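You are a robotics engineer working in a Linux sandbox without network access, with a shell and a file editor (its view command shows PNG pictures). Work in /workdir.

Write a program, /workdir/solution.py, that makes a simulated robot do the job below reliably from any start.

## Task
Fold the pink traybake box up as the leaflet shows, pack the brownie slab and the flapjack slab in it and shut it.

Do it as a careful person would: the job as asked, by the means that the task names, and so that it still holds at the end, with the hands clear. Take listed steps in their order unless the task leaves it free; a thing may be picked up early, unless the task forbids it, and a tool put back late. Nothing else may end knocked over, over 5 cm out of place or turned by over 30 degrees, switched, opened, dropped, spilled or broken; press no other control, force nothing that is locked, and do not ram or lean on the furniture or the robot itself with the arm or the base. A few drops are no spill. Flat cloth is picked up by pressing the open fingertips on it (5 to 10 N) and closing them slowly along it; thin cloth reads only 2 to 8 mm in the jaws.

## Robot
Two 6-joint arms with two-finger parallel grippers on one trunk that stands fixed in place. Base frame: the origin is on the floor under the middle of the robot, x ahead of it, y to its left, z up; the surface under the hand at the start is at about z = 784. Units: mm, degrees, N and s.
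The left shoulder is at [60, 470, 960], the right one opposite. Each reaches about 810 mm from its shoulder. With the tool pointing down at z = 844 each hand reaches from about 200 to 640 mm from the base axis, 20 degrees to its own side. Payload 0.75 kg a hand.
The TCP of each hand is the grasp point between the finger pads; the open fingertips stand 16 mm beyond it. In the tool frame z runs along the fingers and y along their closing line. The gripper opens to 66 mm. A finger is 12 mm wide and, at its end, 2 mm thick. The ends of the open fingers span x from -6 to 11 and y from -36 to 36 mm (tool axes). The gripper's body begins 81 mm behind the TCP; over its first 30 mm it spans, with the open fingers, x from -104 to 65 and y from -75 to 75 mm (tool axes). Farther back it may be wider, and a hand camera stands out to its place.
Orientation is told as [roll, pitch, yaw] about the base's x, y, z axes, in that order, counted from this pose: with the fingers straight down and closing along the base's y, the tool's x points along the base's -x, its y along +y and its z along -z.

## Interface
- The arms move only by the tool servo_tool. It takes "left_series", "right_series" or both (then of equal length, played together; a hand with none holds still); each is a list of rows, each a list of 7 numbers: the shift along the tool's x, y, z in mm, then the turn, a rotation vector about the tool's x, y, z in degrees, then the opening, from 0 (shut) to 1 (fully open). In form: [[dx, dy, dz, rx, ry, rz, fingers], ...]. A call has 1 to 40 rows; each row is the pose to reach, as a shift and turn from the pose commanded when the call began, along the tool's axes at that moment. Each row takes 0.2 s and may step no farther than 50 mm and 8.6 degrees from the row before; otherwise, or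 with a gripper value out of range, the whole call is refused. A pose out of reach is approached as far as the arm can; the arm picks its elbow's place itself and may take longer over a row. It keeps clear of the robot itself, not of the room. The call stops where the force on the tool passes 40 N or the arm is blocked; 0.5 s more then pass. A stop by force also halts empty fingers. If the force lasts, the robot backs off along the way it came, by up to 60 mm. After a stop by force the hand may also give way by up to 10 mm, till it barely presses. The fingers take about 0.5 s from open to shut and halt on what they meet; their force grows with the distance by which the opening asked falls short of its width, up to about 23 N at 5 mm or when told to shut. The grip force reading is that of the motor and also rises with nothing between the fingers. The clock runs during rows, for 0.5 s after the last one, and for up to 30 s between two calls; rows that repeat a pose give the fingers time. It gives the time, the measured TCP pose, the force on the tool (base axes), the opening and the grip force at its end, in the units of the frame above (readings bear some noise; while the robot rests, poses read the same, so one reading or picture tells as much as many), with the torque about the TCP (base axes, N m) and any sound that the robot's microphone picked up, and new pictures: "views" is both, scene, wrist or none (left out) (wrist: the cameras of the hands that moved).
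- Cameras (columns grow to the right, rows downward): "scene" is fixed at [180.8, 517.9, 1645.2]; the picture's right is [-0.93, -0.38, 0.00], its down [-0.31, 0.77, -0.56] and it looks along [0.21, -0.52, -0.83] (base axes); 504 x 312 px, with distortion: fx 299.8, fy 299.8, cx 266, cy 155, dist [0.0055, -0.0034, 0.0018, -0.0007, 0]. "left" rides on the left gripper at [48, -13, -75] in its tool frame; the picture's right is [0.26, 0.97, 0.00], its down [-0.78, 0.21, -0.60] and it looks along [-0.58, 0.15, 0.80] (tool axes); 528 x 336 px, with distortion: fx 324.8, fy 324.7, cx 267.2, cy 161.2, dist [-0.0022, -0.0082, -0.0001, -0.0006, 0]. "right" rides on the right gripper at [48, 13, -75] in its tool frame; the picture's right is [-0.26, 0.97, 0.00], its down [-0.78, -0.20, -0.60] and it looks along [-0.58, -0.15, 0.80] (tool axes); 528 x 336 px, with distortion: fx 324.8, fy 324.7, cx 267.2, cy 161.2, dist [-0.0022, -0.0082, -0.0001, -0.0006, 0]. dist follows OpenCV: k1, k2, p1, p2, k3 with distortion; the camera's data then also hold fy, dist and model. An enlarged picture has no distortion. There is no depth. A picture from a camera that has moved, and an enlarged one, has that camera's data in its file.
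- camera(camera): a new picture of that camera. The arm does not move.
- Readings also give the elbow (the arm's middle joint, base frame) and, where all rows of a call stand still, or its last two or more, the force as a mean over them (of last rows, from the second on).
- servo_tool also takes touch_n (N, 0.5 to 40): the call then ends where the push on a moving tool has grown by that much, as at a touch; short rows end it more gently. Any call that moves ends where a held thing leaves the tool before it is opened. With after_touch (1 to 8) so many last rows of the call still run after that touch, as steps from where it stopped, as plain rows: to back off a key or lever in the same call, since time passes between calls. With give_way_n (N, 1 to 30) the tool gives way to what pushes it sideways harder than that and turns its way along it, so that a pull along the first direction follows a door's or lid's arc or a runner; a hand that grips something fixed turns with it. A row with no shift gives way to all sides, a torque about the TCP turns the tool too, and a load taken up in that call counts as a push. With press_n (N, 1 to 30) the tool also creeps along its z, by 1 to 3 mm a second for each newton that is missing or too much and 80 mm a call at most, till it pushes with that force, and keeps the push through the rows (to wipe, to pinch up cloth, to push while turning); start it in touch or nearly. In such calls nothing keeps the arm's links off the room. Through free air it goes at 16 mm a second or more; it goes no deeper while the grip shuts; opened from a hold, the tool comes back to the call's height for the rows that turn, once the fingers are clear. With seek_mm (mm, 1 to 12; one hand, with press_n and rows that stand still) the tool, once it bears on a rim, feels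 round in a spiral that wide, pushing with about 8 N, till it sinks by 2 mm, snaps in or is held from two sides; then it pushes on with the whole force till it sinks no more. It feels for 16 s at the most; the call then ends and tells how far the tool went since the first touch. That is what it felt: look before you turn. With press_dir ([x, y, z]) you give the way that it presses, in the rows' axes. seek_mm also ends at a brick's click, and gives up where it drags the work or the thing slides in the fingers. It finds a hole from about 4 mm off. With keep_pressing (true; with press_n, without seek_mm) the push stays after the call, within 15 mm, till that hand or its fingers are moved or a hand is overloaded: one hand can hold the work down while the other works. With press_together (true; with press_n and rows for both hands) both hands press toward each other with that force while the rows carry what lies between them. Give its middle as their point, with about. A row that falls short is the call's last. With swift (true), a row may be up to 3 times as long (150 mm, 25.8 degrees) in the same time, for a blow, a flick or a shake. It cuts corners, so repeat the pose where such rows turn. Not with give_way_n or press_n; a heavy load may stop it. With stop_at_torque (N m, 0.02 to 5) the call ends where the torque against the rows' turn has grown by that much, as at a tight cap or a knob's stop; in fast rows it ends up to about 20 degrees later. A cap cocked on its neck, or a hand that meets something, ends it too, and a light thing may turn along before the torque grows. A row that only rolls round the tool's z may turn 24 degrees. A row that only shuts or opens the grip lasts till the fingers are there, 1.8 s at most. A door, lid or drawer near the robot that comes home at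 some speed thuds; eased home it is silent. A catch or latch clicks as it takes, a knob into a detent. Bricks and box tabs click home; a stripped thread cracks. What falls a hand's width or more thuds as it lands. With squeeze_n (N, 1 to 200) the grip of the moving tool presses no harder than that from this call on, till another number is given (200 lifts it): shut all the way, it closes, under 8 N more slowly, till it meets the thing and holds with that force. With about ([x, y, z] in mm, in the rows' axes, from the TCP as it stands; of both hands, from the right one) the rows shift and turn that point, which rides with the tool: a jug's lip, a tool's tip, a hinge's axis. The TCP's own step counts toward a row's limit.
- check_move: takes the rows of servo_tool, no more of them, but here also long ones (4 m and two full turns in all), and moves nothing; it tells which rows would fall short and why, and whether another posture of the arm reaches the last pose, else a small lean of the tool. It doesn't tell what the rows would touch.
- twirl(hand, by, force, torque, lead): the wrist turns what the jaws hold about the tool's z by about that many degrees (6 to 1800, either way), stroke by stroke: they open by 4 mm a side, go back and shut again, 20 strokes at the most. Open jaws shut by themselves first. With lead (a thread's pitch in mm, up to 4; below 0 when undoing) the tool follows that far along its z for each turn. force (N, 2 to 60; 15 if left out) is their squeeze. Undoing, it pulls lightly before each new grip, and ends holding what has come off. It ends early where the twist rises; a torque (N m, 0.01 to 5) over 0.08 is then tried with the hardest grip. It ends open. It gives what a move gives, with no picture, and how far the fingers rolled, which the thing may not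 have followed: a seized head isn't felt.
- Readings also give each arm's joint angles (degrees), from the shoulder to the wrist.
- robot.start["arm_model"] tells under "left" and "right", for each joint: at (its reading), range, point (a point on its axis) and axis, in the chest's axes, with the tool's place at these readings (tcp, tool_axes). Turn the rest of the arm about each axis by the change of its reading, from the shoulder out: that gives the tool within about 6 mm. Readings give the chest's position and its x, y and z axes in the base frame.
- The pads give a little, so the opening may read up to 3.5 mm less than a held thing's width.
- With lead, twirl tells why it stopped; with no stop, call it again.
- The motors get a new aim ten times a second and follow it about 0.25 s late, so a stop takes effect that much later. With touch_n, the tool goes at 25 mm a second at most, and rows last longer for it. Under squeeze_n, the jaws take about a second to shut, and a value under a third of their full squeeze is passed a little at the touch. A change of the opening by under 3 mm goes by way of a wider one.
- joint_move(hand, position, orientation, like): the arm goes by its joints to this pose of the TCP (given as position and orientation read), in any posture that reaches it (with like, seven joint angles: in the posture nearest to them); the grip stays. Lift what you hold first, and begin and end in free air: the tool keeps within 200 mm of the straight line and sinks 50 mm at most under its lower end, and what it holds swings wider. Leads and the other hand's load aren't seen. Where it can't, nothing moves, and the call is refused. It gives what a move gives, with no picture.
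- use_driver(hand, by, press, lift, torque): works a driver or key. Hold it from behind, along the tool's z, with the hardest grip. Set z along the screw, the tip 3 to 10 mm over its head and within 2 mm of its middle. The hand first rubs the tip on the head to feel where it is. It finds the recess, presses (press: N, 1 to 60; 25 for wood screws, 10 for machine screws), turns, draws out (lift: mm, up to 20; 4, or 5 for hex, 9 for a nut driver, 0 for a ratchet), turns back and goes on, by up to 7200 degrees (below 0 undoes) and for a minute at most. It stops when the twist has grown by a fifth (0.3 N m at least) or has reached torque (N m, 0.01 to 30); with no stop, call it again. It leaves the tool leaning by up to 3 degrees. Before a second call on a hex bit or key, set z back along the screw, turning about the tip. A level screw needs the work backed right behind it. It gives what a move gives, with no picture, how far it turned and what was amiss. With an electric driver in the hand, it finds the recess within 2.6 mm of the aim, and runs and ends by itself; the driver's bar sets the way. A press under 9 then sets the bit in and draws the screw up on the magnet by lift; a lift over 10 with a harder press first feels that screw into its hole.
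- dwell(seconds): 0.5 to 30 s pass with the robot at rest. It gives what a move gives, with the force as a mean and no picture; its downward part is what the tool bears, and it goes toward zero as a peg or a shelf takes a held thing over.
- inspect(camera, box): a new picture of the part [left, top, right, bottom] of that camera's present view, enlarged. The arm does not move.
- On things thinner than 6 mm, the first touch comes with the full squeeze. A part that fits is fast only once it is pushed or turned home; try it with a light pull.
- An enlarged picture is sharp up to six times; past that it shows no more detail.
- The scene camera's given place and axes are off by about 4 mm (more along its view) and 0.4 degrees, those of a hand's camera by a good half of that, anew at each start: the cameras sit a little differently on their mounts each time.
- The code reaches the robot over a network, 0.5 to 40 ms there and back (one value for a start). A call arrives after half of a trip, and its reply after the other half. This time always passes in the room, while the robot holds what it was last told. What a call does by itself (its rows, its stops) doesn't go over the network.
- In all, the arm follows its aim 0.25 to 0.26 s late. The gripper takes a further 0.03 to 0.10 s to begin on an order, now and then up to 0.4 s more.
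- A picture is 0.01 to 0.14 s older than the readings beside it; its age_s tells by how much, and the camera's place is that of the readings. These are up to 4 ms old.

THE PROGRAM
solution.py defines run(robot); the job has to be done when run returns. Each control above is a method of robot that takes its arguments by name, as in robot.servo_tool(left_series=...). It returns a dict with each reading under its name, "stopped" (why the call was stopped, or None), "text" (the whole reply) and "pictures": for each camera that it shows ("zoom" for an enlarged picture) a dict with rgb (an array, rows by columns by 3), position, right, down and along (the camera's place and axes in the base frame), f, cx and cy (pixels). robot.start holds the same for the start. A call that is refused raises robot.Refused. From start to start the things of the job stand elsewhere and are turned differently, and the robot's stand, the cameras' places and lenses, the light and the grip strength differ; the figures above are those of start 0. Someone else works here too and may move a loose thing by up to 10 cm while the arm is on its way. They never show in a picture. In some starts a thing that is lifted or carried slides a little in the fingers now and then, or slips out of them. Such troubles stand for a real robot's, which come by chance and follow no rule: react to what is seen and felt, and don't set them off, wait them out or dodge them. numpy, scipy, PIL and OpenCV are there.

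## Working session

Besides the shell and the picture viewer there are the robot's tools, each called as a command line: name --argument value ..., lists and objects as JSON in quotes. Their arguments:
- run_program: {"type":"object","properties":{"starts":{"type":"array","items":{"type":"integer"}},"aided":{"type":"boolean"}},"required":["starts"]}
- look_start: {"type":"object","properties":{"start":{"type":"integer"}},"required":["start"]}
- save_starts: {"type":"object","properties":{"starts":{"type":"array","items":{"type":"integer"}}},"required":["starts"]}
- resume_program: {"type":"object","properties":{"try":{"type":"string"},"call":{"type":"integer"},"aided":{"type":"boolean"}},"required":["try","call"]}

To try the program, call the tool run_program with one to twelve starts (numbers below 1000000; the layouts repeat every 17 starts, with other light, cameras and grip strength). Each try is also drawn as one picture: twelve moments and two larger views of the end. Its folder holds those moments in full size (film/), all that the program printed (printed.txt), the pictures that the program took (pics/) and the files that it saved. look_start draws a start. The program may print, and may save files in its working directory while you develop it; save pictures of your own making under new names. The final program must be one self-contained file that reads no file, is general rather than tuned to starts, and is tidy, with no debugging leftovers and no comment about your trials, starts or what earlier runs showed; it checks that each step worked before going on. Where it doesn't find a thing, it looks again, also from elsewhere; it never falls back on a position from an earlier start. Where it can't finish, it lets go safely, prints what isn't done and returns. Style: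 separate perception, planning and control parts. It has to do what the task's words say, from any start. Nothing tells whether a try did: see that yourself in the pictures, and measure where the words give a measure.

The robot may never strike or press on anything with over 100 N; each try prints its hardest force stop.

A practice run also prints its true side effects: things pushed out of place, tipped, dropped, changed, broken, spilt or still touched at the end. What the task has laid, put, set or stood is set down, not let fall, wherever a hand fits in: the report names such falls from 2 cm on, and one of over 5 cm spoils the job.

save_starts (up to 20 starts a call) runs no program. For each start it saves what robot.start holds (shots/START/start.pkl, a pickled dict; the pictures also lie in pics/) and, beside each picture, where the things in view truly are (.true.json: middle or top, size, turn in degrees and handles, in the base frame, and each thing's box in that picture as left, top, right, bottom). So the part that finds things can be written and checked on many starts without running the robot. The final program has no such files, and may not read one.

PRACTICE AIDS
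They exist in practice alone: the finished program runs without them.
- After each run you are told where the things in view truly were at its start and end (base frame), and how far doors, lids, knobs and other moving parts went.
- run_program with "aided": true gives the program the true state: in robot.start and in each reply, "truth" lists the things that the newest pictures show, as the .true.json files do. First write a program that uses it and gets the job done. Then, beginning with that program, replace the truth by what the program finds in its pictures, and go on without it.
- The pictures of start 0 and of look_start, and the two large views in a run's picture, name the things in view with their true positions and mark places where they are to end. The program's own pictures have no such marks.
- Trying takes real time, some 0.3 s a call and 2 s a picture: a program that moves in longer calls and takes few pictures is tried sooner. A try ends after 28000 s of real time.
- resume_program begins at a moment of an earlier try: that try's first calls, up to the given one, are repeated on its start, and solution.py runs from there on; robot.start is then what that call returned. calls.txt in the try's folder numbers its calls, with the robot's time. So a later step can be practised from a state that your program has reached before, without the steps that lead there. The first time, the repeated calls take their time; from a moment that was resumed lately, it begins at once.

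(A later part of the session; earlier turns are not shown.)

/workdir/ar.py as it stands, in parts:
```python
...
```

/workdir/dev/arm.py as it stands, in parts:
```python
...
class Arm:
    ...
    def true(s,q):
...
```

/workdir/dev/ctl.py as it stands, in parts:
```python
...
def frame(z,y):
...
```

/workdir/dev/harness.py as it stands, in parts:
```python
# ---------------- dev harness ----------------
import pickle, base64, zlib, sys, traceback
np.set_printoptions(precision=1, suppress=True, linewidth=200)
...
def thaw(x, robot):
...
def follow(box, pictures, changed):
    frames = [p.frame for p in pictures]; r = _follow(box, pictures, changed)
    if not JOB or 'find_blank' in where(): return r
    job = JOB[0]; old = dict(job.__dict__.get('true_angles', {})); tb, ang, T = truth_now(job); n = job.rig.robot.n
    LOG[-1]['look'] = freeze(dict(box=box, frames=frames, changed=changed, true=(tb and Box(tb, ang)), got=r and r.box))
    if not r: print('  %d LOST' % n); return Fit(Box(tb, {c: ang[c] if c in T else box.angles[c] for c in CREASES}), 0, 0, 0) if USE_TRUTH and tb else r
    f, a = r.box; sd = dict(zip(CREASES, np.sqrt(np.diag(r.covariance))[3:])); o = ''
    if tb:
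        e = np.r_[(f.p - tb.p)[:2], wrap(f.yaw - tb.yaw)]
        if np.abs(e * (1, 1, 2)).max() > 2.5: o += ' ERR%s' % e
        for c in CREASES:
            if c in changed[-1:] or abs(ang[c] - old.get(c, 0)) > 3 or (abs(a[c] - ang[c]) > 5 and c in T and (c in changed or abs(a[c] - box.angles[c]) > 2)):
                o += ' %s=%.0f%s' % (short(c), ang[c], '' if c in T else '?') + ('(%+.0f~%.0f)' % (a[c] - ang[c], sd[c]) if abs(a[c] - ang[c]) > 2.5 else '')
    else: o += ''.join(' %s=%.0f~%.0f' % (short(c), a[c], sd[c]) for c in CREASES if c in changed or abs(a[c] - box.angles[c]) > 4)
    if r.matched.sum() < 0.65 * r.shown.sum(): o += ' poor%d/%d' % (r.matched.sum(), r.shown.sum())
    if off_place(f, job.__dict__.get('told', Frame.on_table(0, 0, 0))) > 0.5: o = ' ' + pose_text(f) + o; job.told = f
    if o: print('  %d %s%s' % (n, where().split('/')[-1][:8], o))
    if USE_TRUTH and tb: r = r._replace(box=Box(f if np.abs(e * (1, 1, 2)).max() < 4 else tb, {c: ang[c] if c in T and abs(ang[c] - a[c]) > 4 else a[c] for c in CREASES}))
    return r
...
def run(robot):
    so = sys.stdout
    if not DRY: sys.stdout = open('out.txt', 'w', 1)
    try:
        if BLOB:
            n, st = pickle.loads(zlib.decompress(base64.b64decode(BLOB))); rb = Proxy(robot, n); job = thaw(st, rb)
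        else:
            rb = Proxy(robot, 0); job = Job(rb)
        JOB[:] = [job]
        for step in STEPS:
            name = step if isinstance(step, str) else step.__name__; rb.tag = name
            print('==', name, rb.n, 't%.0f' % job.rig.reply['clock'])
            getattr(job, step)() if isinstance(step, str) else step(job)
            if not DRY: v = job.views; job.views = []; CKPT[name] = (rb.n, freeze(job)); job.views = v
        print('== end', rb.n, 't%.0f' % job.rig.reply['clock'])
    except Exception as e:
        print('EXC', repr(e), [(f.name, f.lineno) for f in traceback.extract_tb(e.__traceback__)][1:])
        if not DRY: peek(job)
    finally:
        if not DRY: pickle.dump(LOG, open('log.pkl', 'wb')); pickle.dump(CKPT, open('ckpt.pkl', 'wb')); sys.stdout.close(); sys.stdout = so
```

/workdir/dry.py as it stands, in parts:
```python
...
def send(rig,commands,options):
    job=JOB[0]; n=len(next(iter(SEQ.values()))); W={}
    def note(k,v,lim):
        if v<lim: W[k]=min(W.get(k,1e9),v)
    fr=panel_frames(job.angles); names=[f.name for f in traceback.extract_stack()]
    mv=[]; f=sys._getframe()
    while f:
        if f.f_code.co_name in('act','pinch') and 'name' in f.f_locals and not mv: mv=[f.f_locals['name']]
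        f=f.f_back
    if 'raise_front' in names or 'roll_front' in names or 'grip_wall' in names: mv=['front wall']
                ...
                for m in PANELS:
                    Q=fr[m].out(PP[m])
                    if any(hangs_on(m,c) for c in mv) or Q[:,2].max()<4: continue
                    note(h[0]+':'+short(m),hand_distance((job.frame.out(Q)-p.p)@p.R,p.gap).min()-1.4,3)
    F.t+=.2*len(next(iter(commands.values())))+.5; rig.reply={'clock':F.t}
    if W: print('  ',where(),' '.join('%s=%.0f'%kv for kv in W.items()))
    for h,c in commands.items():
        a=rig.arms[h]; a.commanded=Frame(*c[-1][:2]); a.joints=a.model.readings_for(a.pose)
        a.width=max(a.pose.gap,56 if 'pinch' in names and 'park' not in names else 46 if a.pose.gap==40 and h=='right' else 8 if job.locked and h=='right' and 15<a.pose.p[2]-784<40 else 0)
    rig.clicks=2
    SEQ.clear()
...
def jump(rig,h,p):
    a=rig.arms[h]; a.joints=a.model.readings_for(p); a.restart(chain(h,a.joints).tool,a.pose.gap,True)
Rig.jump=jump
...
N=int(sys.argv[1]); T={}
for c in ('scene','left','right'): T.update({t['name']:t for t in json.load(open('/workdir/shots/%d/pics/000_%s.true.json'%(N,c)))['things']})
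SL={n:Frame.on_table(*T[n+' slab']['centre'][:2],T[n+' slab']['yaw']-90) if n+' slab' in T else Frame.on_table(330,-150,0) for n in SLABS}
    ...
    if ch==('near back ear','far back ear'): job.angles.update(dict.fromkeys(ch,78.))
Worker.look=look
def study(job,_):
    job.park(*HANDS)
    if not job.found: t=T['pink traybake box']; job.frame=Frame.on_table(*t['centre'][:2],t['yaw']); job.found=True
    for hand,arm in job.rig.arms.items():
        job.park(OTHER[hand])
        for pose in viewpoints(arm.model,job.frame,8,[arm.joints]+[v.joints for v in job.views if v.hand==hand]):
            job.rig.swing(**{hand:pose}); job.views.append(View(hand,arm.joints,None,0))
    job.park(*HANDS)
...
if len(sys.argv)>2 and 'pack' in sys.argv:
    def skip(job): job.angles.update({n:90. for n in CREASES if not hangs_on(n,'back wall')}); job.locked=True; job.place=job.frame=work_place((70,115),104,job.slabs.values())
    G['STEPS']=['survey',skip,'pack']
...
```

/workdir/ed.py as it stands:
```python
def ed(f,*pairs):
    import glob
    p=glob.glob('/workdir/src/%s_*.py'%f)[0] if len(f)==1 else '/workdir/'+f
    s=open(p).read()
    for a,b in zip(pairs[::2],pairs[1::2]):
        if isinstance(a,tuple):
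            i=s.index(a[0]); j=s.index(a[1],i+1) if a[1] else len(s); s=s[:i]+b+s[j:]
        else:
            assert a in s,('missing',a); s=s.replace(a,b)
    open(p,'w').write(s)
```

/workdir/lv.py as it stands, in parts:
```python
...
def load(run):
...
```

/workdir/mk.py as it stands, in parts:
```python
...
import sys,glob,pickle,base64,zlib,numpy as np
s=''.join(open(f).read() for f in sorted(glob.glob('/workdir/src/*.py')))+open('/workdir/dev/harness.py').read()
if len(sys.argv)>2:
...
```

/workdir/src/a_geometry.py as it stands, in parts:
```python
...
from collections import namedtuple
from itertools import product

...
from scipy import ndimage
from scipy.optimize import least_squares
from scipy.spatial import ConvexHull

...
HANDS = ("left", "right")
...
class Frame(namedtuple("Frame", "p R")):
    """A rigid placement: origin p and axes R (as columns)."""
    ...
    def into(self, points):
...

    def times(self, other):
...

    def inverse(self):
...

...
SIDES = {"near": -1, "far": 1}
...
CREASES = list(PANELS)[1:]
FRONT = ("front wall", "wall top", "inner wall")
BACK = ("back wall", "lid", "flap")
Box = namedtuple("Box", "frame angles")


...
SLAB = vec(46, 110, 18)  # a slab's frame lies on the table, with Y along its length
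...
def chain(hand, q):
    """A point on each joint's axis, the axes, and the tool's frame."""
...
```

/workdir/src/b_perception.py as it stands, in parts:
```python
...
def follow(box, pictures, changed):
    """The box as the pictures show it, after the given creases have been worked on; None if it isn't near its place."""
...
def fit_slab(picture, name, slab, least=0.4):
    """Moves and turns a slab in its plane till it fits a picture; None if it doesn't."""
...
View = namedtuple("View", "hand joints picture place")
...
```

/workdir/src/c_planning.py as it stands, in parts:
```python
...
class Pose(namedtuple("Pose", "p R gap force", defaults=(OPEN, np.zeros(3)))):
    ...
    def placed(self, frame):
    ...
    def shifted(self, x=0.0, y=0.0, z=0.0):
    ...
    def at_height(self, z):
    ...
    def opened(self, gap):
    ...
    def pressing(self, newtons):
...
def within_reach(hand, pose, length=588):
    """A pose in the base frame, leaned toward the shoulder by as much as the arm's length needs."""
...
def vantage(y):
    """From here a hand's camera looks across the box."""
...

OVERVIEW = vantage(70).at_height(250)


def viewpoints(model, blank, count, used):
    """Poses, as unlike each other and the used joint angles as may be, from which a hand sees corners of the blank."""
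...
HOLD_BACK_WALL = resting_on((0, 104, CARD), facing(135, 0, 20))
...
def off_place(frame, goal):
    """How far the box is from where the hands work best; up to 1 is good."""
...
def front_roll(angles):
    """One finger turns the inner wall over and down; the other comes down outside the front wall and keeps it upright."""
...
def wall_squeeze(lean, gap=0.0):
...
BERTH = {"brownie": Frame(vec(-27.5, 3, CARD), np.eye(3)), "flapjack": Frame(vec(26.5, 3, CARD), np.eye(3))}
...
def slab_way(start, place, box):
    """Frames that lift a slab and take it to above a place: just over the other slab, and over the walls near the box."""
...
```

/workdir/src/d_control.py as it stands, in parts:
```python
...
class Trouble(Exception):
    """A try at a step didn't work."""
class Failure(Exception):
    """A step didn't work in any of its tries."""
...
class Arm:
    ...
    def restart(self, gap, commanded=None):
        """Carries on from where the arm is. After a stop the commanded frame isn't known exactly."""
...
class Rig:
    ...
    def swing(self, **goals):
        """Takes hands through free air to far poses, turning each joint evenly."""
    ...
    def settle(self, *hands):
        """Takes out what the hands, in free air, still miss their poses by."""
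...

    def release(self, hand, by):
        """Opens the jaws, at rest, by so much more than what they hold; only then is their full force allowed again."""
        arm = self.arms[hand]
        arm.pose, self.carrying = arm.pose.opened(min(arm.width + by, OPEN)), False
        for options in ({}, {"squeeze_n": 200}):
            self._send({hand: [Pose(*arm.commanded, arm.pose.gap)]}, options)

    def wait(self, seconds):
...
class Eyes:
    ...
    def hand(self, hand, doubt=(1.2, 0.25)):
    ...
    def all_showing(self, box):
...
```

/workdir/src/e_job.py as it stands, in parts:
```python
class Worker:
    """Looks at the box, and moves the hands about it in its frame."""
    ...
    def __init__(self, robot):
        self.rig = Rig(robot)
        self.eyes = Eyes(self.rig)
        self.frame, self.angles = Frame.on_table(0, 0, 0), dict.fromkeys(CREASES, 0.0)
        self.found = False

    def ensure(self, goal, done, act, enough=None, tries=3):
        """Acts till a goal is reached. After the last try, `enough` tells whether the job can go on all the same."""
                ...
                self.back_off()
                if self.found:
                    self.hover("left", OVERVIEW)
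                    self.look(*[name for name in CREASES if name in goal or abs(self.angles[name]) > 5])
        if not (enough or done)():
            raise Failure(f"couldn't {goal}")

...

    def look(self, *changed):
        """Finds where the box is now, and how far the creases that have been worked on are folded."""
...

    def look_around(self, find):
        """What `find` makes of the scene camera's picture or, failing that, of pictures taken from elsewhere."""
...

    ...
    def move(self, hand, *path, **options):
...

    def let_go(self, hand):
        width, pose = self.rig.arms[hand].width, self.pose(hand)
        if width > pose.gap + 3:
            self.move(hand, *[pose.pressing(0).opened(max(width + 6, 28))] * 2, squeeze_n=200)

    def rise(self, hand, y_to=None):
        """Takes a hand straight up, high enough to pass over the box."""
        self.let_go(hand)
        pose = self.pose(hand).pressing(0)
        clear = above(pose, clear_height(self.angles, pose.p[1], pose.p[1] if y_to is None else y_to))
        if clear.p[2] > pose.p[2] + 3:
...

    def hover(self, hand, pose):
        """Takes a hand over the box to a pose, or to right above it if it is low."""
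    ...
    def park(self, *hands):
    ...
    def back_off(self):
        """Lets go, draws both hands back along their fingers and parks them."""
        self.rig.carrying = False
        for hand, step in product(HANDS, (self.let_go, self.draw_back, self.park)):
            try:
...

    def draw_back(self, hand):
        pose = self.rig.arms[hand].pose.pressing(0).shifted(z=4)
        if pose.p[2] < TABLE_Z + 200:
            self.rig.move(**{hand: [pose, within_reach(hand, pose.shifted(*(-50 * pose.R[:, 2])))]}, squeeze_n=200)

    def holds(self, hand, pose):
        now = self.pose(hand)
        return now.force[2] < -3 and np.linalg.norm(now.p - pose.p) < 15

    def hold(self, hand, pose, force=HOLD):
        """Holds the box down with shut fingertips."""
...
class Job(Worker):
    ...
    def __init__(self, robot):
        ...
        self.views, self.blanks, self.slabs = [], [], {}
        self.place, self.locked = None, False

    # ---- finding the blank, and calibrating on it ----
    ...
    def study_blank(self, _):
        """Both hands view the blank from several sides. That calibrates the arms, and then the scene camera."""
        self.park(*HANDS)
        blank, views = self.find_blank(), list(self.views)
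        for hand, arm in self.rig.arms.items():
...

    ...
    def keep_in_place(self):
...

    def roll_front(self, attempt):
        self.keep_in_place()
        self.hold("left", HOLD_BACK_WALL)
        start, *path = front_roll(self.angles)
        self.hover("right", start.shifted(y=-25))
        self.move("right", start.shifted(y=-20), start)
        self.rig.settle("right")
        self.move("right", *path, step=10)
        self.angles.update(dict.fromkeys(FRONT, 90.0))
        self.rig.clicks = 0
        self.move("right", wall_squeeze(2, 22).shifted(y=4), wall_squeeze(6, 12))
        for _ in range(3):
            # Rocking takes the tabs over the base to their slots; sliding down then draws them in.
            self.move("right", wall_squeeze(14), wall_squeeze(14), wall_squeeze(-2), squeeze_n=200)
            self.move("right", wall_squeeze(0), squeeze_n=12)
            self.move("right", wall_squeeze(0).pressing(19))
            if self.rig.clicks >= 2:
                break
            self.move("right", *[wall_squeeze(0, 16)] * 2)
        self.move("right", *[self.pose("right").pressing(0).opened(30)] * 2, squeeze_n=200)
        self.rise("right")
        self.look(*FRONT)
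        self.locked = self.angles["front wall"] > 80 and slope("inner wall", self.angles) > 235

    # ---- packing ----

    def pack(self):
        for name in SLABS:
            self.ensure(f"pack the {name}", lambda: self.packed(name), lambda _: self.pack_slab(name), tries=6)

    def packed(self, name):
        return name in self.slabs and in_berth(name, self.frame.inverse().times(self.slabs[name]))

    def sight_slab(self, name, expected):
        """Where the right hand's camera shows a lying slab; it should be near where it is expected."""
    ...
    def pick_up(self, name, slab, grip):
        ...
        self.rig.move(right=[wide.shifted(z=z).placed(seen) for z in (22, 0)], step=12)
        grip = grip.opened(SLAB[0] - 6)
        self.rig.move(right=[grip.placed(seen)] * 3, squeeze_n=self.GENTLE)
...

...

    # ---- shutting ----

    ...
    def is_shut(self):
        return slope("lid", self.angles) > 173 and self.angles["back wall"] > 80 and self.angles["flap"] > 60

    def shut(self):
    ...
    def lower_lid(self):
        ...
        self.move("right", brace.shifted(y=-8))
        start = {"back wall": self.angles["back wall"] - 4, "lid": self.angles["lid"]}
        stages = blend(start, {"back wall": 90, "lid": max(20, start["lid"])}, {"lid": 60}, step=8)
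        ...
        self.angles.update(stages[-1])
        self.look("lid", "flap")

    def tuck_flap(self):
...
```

```bash
cd /workdir && python3 ar.py 45_33 396 408; echo; python3 ar.py 45_33 470 531; python3 - <<'E'
import lv
L=lv.load('45_33')
for e in L:
    if e['n'] in (426,474): print(e['r']['text'][:900]); print(e['kw'])
E
```

```text
396 t816 hover  r p(-80 -169 89) e(-2 -0 1) F(0 0 0) w65.5/66 g0.1 f(-1 -1 0)  
398 t818 pick_up  r p(-77 -167 34) e(-0 0 1) F(0 0 0) w65.5/66 g0.0 f(0 0 -1)  
399 t819 settle  r p(-78 -168 32) e(-1 -1 -1) F(0 0 0) w65.5/66 g0.1 f(-2 -1 -1)  
401 t821 pick_up  r p(-78 -168 6) e(-1 -0 -0) F(0 0 0) w65.5/66 g0.1 f(1 -0 -1)  
402 t824 pick_up  r p(-77 -169 7) e(0 -1 0) F(0 0 0) w41.1/40 g3.1 f(0 0 -0) 3.5 
403 t825 back_off  l p(-97 220 202) e(-0 0 -2) F(0 0 0) w65.7/66 g0.0 f(-1 0 -1) 200 
404 t828 hover  l p(-13 363 220) e(-1 -0 0) F(0 0 0) w65.7/66 g0.1 f(-2 0 -0)  
405 t829 back_off   w40.2/40 g0.1 f(-0 -1 2) 200 stopped in row 4 (right hand): the held thing left the tool;
406 t830 back_off  r p(-73 -182 51) e(-0 0 -7) F(0 0 0) w65.7/66 g0.1 f(-1 -0 -1) w40.2/40 g0.0 f(-1 -0 -4) 200 
407 t831 rise  r p(-71 -181 89) e(2 2 1) F(0 0 0) w40.2/40 g0.0 f(2 3 -0)  
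408 t832 hover joint   

470 t954 pick_up  r p(-62 -205 32) e(-0 -0 -0) F(0 0 0) w66.0/66 g0.1 f(0 1 -0)  
471 t955 settle  r p(-61 -205 33) e(1 0 1) F(0 0 0) w66.0/66 g0.1 f(3 2 0)  
473 t957 pick_up  r p(-61 -205 7) e(0 0 0) F(0 0 0) w66.0/66 g0.0 f(1 1 -0)  
474 t960 pick_up   w43.9/40 g0.0 f(-1 -1 -1) 3.5 stopped in row 5 (right hand): the held thing left the tool;
475 t962 pick_up  r p(-61 -205 9) e(1 1 2) F(0 0 0) w65.7/66 g0.2 f(0 -0 -2) w43.0/40 g2.2 f(-0 -0 -0) 3.5 
478 t966 set_down  r p(-25 8 96) e(3 3 9) F(0 0 0) w40.4/40 g1.5 f(4 8 0)  
479 t967 settle  r p(-27 4 88) e(0 -1 2) F(0 0 0) w40.4/40 g1.7 f(-4 -7 -2)  
481 t969 set_down  r p(-28 2 33) e(-0 -2 0) F(0 0 0) w40.4/40 g1.4 f(-0 -1 -2)  
482 t970 settle  r p(-25 4 34) e(2 -0 0) F(0 0 0) w40.4/40 g1.3 f(4 7 -2)  
483 t972 set_down  r p(-26 3 11) e(1 -1 1) F(0 0 -1) w40.4/40 g1.3 f(-2 -2 -0)  
484 t973 set_down  r p(-25 5 14) e(3 1 4) F(0 0 0) w51.4/51 g0.1 f(1 2 -0) 200 
485 t975 rise  r p(-26 3 92) e(1 -0 3) F(0 0 0) w51.4/51 g0.1 f(-3 -5 -1)  
491 t978 hover joint   
492 t980 hover  r p(219 -205 92) e(1 -1 -0) F(0 0 0) w66.0/66 g0.1 f(7 3 -0)  
494 t982 pick_up  r p(219 -203 35) e(-1 -0 -1) F(0 0 0) w66.0/66 g0.0 f(2 1 -1)  
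495 t983 settle  r p(222 -204 37) e(2 -1 1) F(0 0 0) w66.0/66 g0.0 f(5 3 -0)  
497 t985 pick_up  r p(219 -204 10) e(0 -0 0) F(0 0 0) w66.0/66 g0.1 f(-4 -2 -1)  
498 t988 pick_up  r p(219 -203 11) e(-0 1 1) F(0 0 0) w45.9/40 g1.8 f(-3 -2 0) 3.5 
501 t992 set_down  r p(149 -194 38) e(1 1 0) F(0 0 0) w44.7/40 g3.4 f(-1 1 -3)  
502 t993 settle  r p(148 -194 38) e(-0 0 -0) F(0 0 0) w44.7/40 g3.7 f(2 1 -1)  
504 t994 set_down  r p(147 -196 33) e(-1 -1 -1) F(0 0 0) w44.7/40 g3.2 f(2 2 -2)  
505 t995 settle  r p(150 -196 34) e(2 -1 -0) F(0 0 0) w44.7/40 g3.2 f(1 2 -2)  
506 t997 set_down  r p(150 -196 15) e(2 -1 4) F(0 0 -1) w44.9/40 g3.7 f(0 0 1)  
507 t998 set_down  r p(153 -194 18) e(5 1 8) F(0 0 0) w50.9/51 g0.1 f(2 2 0) 200 
508 t1000 rise  r p(150 -195 71) e(2 0 2) F(0 0 0) w50.9/51 g0.1 f(-1 1 0)  
514 t1002 hover  r p(148 -195 69) e(-1 0 0) F(0 0 0) w65.8/66 g0.1 f(-2 -1 -0)  
516 t1004 pick_up  r p(150 -194 35) e(-0 1 -0) F(0 0 0) w65.8/66 g0.1 f(3 2 1)  
517 t1005 settle  r p(152 -194 37) e(1 1 2) F(0 0 0) w65.8/66 g0.0 f(4 2 1)  
519 t1007 pick_up  r p(150 -196 9) e(-1 -1 -1) F(0 0 0) w65.8/66 g0.0 f(1 0 -0)  
520 t1010 pick_up  r p(151 -196 9) e(0 -1 -0) F(0 0 0) w45.4/40 g3.4 f(2 1 -1) 3.5 
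523 t1014 set_down  r p(25 5 89) e(-1 0 -0) F(0 0 0) w45.1/40 g2.1 f(-2 -4 -1)  
524 t1015 settle  r p(28 3 87) e(1 -2 -2) F(0 0 0) w45.1/40 g2.8 f(3 3 -0)  
526 t1017 set_down  r p(27 2 34) e(0 -2 -2) F(0 0 0) w45.1/40 g2.7 f(-4 -4 -2)  
527 t1018 settle  r p(28 3 36) e(2 -0 -0) F(0 0 0) w45.1/40 g2.5 f(4 6 -2)  
528 t1020 set_down  r p(27 3 14) e(1 -1 2) F(0 0 -1) w45.1/40 g3.0 f(-4 -5 -1)  
529 t1021 set_down  r p(30 5 16) e(3 1 4) F(0 0 0) w51.1/51 g0.0 f(5 6 -1) 200 
530 t1023 rise  r p(29 4 95) e(3 0 4) F(0 0 0) w51.1/51 g0.0 f(4 4 -1)  
clock: 867.7
left_position: [281.6, 283.3, 951.2]
left_orientation: [1.9, 2.3, 6.7]
left_force: [2.3, -1.9, 0.0]
left_mean force: [1.25, -1.02, -0.51]
left_wrist_torque: [0.06, 0.08, 0.01]
left_grip_width: 65.7
left_finger_force: 0.0
left_joint angles: [39.8, -7.0, 0.0, 119.4, 0.5, 70.6, 46.2]
left_elbow: [78.0, 455.1, 1264.9]
right_position: [354.6, -119.6, 802.6]
right_orientation: [0.5, 16.5, -64.0]
right_force: [0.2, 0.3, -0.1]
right_mean force: [-0.52, -0.53, 0.06]
right_wrist_torque: [0.01, -0.04, -0.02]
right_grip_width: 39.8
right_finger_force: 0.5
right_joint angles: [43.2, 31.1, 0.0, 98.7, 21.8, 46.8, 92.7]
right_elbow: [210.0, -328.9, 1186.1]
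right joints allow a turn about the tool's z of: [80.0, -260.0]
chest position: [-0.1, 0.0, 960.0]
chest axes: [[1.0, 0.0, 0.0], [0.0, 1.0, 0.0], [0.0, 0.0, 1.0]]
stopped in row 5 (right hand): the held thing left the tool; the commanded 
{'right_series': [[0.0, 0.0, 0.0, 0.0, 0.0, 0.0, 0.6060606060606061], [0.0, 0.0, 0.0, 0.0, 0.0, 0.0, 0.6060606060606061], [0.0, 0.0, 0.0, 0.0, 0.0, 0.0, 0.6060606060606061], [0.0, 0.0, 0.0, 0.0, 0.0, 0.0, 0.6060606060606061], [0.0, 0.0, 0.0, 0.0, 0.0, 0.0, 0.6060606060606061]], 'squeeze_n': 3.5}
clock: 960.5
left_position: [280.4, 285.3, 950.3]
left_orientation: [2.2, 2.6, 6.6]
left_force: [1.3, -0.4, 0.2]
left_mean force: [0.65, -0.44, -0.45]
left_wrist_torque: [0.04, 0.09, 0.01]
left_grip_width: 65.7
left_finger_force: 0.1
left_joint angles: [39.8, -7.0, 0.0, 119.6, 0.4, 70.8, 46.1]
left_elbow: [77.0, 455.9, 1265.0]
right_position: [372.2, -144.4, 803.2]
right_orientation: [0.4, 17.1, -63.6]
right_force: [-0.7, -1.2, -0.7]
right_mean force: [0.35, 0.42, -0.24]
right_wrist_torque: [0.02, -0.07, 0.03]
right_grip_width: 43.9
right_finger_force: 0.0
right_joint angles: [39.0, 30.7, 0.0, 99.5, 22.6, 47.9, 87.6]
right_elbow: [219.2, -342.0, 1188.1]
right joints allow a turn about the tool's z of: [80.0, -260.0]
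chest position: [-0.1, 0.0, 960.0]
chest axes: [[1.0, 0.0, 0.0], [0.0, 1.0, 0.0], [0.0, 0.0, 1.0]]
stopped in row 5 (right hand): the held thing left the tool; the commanded 
{'right_series': [[0.0, 0.0, 0.0, 0.0, 0.0, 0.0, 0.6060606060606061], [0.0, 0.0, 0.0, 0.0, 0.0, 0.0, 0.6060606060606061], [0.0, 0.0, 0.0, 0.0, 0.0, 0.0, 0.6060606060606061], [0.0, 0.0, 0.0, 0.0, 0.0, 0.0, 0.6060606060606061], [0.0, 0.0, 0.0, 0.0, 0.0, 0.0, 0.6060606060606061]], 'squeeze_n': 3.5}
```

```bash
cd /workdir && python3 - <<'E'
from ed import ed
ed('d','''    def release(self, hand, by):''','''    def grasp(self, hand, gap, squeeze):
        """Closes the jaws, at rest and with little force, and waits till they stand still."""
        arm = self.arms[hand]
        self.move(**{hand: [arm.pose.opened(gap)] * 3}, squeeze_n=squeeze)
        for _ in range(6):
            before = arm.width
            self.wait(0.6)
            if abs(arm.width - before) < 0.3:
                break

    def release(self, hand, by):''')
ed('e','''        self.found = False
''','''        self.found, self.fixed = False, {}
''',
'''                if self.found:
                    self.hover("left", OVERVIEW)
                    self.look(*[name for name in CREASES if name in goal or abs(self.angles[name]) > 5])
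''','''                if self.found:
                    self.look_again([name for name in CREASES if name in goal or abs(self.angles[name]) > 5])
''',
('    def look(self, *changed):','    def look_around'),'''    def sees(self, *changed):
        """Tries to find where the box is now, and how far the creases that have been worked on are folded."""
        box = Box(self.frame, self.angles)
        result = follow(box, self.eyes.all_showing(box), [name for name in changed if name not in self.fixed])
        if result:
            self.frame, self.angles = result.box.frame, {**result.box.angles, **self.fixed}
        return bool(result)

    def look(self, *changed):
        if not self.sees(*changed):
            raise Trouble("the box doesn't look as it should")

    def look_again(self, changed):
        for y in (70, 170, -30):
            self.hover("left", vantage(y).at_height(250))
            if self.sees(*changed):
                return
        raise Failure("lost sight of the box")

''',
('    def let_go(self, hand):','    def rise('),'''    def let_go(self, hand):
        width, pose = self.rig.arms[hand].width, self.pose(hand)
        if width > pose.gap + 3:
            self.move(hand, pose.pressing(0))
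            self.rig.release(hand, max(10, 28 - width))

''',
'''        self.rig.carrying = False
        for hand, step in''','''        for hand, step in''',
'''        self.place, self.locked = None, False
''','''        self.place = None

    @property
    def locked(self):
        return "inner wall" in self.fixed
''',
('    def roll_front(self, attempt):','    # ---- packing'),'''    def roll_front(self, attempt):
        self.keep_in_place()
        self.hold("left", HOLD_BACK_WALL)
        self.rig.clicks = 0
        over_wall = wall_squeeze(2, 22).shifted(y=4)
        if self.angles["front wall"] < 83:
            start, *path = front_roll(self.angles)
            self.hover("right", start.shifted(y=-25))
            self.move("right", start.shifted(y=-20), start)
            self.rig.settle("right")
            self.move("right", *path, step=10)
            self.angles.update(zip(FRONT, (60, 55, 55)))
        else:
            self.hover("right", over_wall.opened(50).shifted(y=10))
            self.move("right", over_wall.opened(50).shifted(y=10))
        self.move("right", over_wall, wall_squeeze(6, 12))
        for _ in range(3):
            # Rocking takes the tabs over the base to their slots; sliding down then draws them in.
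            self.move("right", wall_squeeze(14), wall_squeeze(14), wall_squeeze(-2), squeeze_n=200)
            self.move("right", wall_squeeze(0), squeeze_n=12)
            self.move("right", wall_squeeze(0).pressing(19))
            if self.rig.clicks >= 2:
                self.angles.update(LOCKED)
                break
            self.move("right", *[wall_squeeze(0, 16)] * 2)
        self.move("right", *[self.pose("right").pressing(0).opened(30)] * 2, squeeze_n=200)
        self.rise("right")
        self.look(*FRONT[:1 if self.rig.clicks >= 2 else 3])
        if self.angles["front wall"] > 83 and (self.rig.clicks >= 2 or attempt):
            self.fixed = LOCKED
            self.angles.update(LOCKED)

''',
('        grip = grip.opened(SLAB[0] - 6)','    # ---- shutting'),'''        grip = grip.opened(SLAB[0] - 13)
        self.rig.grasp("right", grip.gap, self.GENTLE)
        self.check_grip(name, grip)
        return grip

    def check_grip(self, name, grip):
        self.rig.carrying = grip.gap + 3 < self.rig.arms["right"].width < SLAB[0] + 4
        if not self.rig.carrying:
            raise Trouble(f"the {name} isn't in the jaws")

    def held_at(self, grip):
        return Frame(*self.rig.arms["right"].pose[:2]).times(Frame(*grip[:2]).inverse())

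    def set_down(self, name, grip, place):
        """Takes the held slab to a place on the table or, with none given, to its berth; failing that, back."""
        start = self.held_at(grip)
        self.look()
        place = place or self.frame.times(BERTH[name])
        for goal in (place, place, start):
            try:
                self.carry(name, grip, goal)
                break
            except Trouble as trouble:
                print(f"Trouble while carrying the {name}: {trouble}")
                self.rig.wait(1.5)
                self.check_grip(name, grip)
        self.rig.release("right", SLAB[0] + 5 - self.rig.arms["right"].width)
        self.rise("right")
        self.slabs[name] = self.sight_slab(name, goal)
        self.look()

    def carry(self, name, grip, place):
        """Carries the held slab, no higher than need be, looks how it sits in the jaws, and lowers it."""
        frames = slab_way(self.held_at(grip), place, self.frame)
        self.rig.move(right=[grip.placed(frame) for frame in frames])
        self.rig.settle("right")
        self.check_grip(name, grip)
        held = self.held_at(grip)
        if seen := fit_slab(self.eyes.hand("right"), name, held, 0.3):
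            grip = grip.shifted(y=-held.into(seen.p)[1])
        self.rig.move(right=[grip.shifted(z=z).placed(place) for z in (frames[-1].p[2] - place.p[2], 24)], step=15)
        self.rig.settle("right")
        self.rig.move(right=[grip.pressing(1).placed(place)], step=8)

''',
'''        self.look("lid", "flap")
''','''        self.sees("lid", "flap")
''',
'''self.angles["flap"] > 60
''','''self.angles["flap"] > 40
''')
ed('c','''OVERVIEW = vantage(70).at_height(250)


''','')
ed('a','''Box = namedtuple("Box", "frame angles")
''','''LOCKED = {"front wall": 90.0, "wall top": 82.0, "inner wall": 97.0,
          **{f"{side} {part}": 90.0 for side in SIDES for part in ("side", "front ear")}}
Box = namedtuple("Box", "frame angles")
''')
E
grep -n "OVERVIEW\|self.locked" src/*.py
```

```text
src/e_job.py:233:        if self.locked and ease("right", WALL_GRIP.placed(self.frame)) > 3:
src/e_job.py:239:                spots = {"left": (0, 170 if self.locked else 20)}
src/e_job.py:344:        self.ensure("lock the inner wall's tabs", lambda: self.locked, self.roll_front, tries=4)
```

```bash
cd /workdir && python3 - <<'E'
from ed import ed
ed('e',('    def let_go(self, hand):','    def rise('),'',
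'''        self.let_go(hand)
        pose = self.pose(hand).pressing(0)
''','''        if self.rig.arms[hand].width > self.pose(hand).gap + 3:
            self.rig.release(hand, 20)
        pose = self.pose(hand).pressing(0)
''',
'(self.let_go, self.draw_back, self.park)','(self.draw_back, self.park)',
('    def draw_back(self, hand):','    def holds'),'''    def draw_back(self, hand):
        if self.pose(hand).p[2] < 200:
            self.rig.release(hand, 12)
            pose = self.rig.arms[hand].pose.pressing(0).shifted(z=4)
            self.rig.move(**{hand: [pose, within_reach(hand, pose.shifted(*(-50 * pose.R[:, 2])))]})

''')
ed('dry.py','a.restart(chain(h,a.joints).tool,a.pose.gap,True)','a.restart(a.pose.gap,chain(h,a.joints).tool)',
"    job=JOB[0]; n=len(next(iter(SEQ.values()))); W={}","    job=JOB[0]; n=len(next(iter(SEQ.values()),[])); W={}",
"46 if a.pose.gap==40","46 if a.pose.gap==33","job.locked=True","job.fixed=LOCKED")
ed('dev/harness.py',"import pickle, base64","from scipy.optimize import least_squares\nimport pickle, base64",
"job = thaw(st, rb)\n","job = thaw(st, rb)\n            if 'fixed' not in job.__dict__: job.fixed = LOCKED if job.__dict__.pop('locked') else {}; job.angles.update(job.fixed)\n",
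"abs(a[c] - ang[c]) > 2.5 else ''","abs(a[c] - ang[c]) > 2.5 and c not in job.fixed else ''",
"(abs(a[c] - ang[c]) > 5 and c in T and","(abs(a[c] - ang[c]) > 5 and c not in job.fixed and c in T and")
ed('a','from scipy.optimize import least_squares\n','')
E
echo "USE_TRUTH = False" > dev/x1.py; python3 mk.py dev/x1.py; python3 dry.py 3 | tail -60; python3 ar.py 45_33 212 218
```

```text
== survey 0 t0
== square_up 0 t81
== start_creases 0 t180
== fold_sides 0 t240
   fold_sides/fold/stroke l.platform=15
   fold/stroke/settle l.platform=15
   fold_sides/fold/stroke l.platform=11
   fold_sides/fold/stroke hands=5
   fold_sides/fold/stroke hands=5
   fold_sides/fold/stroke hands=5
   fold_sides/fold/stroke hands=5
   fold_sides/fold/stroke hands=6
   fold_sides/fold/stroke hands=6
   fold_sides/fold/stroke l.leaflet=-2
   fold/stroke/settle l.leaflet=-2
   fold_sides/fold/stroke l.leaflet=-6
== fold_ears 0 t436
   fold_ears/fold/stroke hands=11 l:NS=1
   fold_ears/fold/stroke l:NS=1
   fold_ears/fold/stroke l:FS=2
   fold_ears/fold/stroke l:FS=2
== right_sides 0 t560
== raise_front 0 t581
== lock_front 0 t613
   lock_front/roll_front r:NFE=-4
   lock_front/roll_front r:NFE=-3
   lock_front/roll_front r:NFE=-3
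   lock_front/roll_front r:NFE=2
== pack 0 t650
   pack_slab/set_down/rise r:NS=-1
   pack/pack_slab/hover r.leaflet=-78
   pack/pack_slab/pick_up r.leaflet=-98
   pack_slab/pick_up/settle r.leaflet=-98
   pack/pack_slab/pick_up r.leaflet=-107
   pack/pack_slab/pick_up r.leaflet=-94
   pack_slab/set_down/carry r.leaflet=-84
   pack_slab/set_down/rise r:FS=-2
== fold_lid_panels 0 t702
   bring_to/drag/grip_wall r:NFE=0
   fold_lid_panels/fold/stroke l.q4=9
   fold_lid_panels/fold/stroke l.q4=9
   fold_lid_panels/fold/stroke l.leaflet=-0
== raise_back 0 t869
   raise_back/grip_wall r:NFE=0
== shut 0 t945
   shut/lower_lid l.palmz=16
   shut/lower_lid/settle l.palmz=16
   shut/lower_lid l.palmz=16 r:FR=0
EXC AttributeError("'NoneType' object has no attribute 'frame'") [('shut', 1831), ('ensure', 1334), ('act', 1827), ('lower_lid', 1847), ('sees', 1348), ('follow', 1954)]
213 t384 pinch  l p(-12 -170 10) e(-0 0 -2) F(0 0 0) w64.6/66 g0.1 f(1 1 -2)  
214 t385 settle  l p(-12 -171 12) e(-0 -0 1) F(0 0 0) w64.6/66 g0.0 f(6 -9 -1)  
215 t387 pinch  l p(-13 -170 0) e(-1 1 -1) F(0 0 -20) w64.6/66 g0.0 f(-3 5 16)  
216 t398 pinch  l p(-13 -170 0) e(-1 1 -1) F(0 0 -20) w58.6/0 g10.9 f(-2 3 16) 12 
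217 t401 pinch  l p(-15 -166 17) e(-3 1 -1) F(0 0 -18) w54.1/0 g11.3 f(2 -2 16)  
218 t405 pinch dwell   
```

```bash
cd /workdir && python3 - <<'E'
from ed import ed
ed('e',('            for pose in viewpoints(arm.model','        self.park(*HANDS)\n        if off_place(self.find_blank'),'''            used = [arm.joints] + [view.joints for view in views if view.hand == hand]
            for pose in viewpoints(arm.model, blank.frame, 8, used):
                with suppress(Trouble):
                    self.rig.swing(**{hand: pose})
                    views.append(View(hand, arm.joints, self.eyes.hand(hand, (10, 3)), len(self.blanks)))
''','''start = {"back wall": self.angles["back wall"] - 4,''','''start = {"back wall": np.clip(self.angles["back wall"] - 4, 38, 86),''')
ed('a','from itertools import product','from contextlib import suppress\nfrom itertools import product')
ed('dry.py','Worker.look=look','Worker.look=Worker.sees=look')
import json
for N in range(17):
    T={}
    for c in ('scene','left','right'): T.update({t['name']:t for t in json.load(open('/workdir/shots/%d/pics/000_%s.true.json'%(N,c)))['things']})
    print(N,' '.join('%s(%.0f %.0f %.0f)'%(n[:8],*(t.get('centre') or t.get('top'))[:2],t.get('yaw',0)) for n,t in sorted(T.items()) if 'pink' not in n))
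print([ (n,t.get('size')) for n,t in T.items() if 'pink' not in n])
E
```

```text
0 brownie (382 -228 172) flapjack(531 -239 -131)
1 brownie (377 -137 -18) flapjack(548 -92 26)
2 brownie (353 -156 9) flapjack(516 -170 -22)
3 brownie (420 -198 -69) flapjack(669 -210 -129)
4 brownie (402 -182 -17) flapjack(556 -166 112)
5 brownie (400 -236 171) flapjack(558 -186 -142)
6 brownie (342 -185 34) flapjack(477 -157 -172)
7 brownie (280 -239 -98) flapjack(533 -222 -16)
8 brownie (328 -135 177) flapjack(547 -148 0)
9 flapjack(616 -102 -138)
10 brownie (262 -198 76) flapjack(554 -204 -17)
11 brownie (311 -239 87) flapjack(487 -266 -16)
12 brownie (359 -60 11) flapjack(492 -80 17)
13 brownie (308 -47 98) flapjack(595 -38 -132)
14 brownie (419 -192 17) flapjack(585 -175 48)
15 brownie (360 -165 13) flapjack(609 -148 -152)
16 brownie (349 -106 -64) flapjack(648 -100 64)
[('brownie slab', [110.0, 46.0, 18.0]), ('flapjack slab', [110.0, 46.0, 18.0])]
```

```bash
cd /workdir && python3 mk.py dev/x1.py && python3 dry.py 9 | tail -5; nproc
```

```text
   shut/lower_lid l.palmz=16
   shut/lower_lid/settle l.palmz=16
   shut/lower_lid l.palmz=16 r:FR=0
== back_off 0 t1001
== end 0 t1019
2
```

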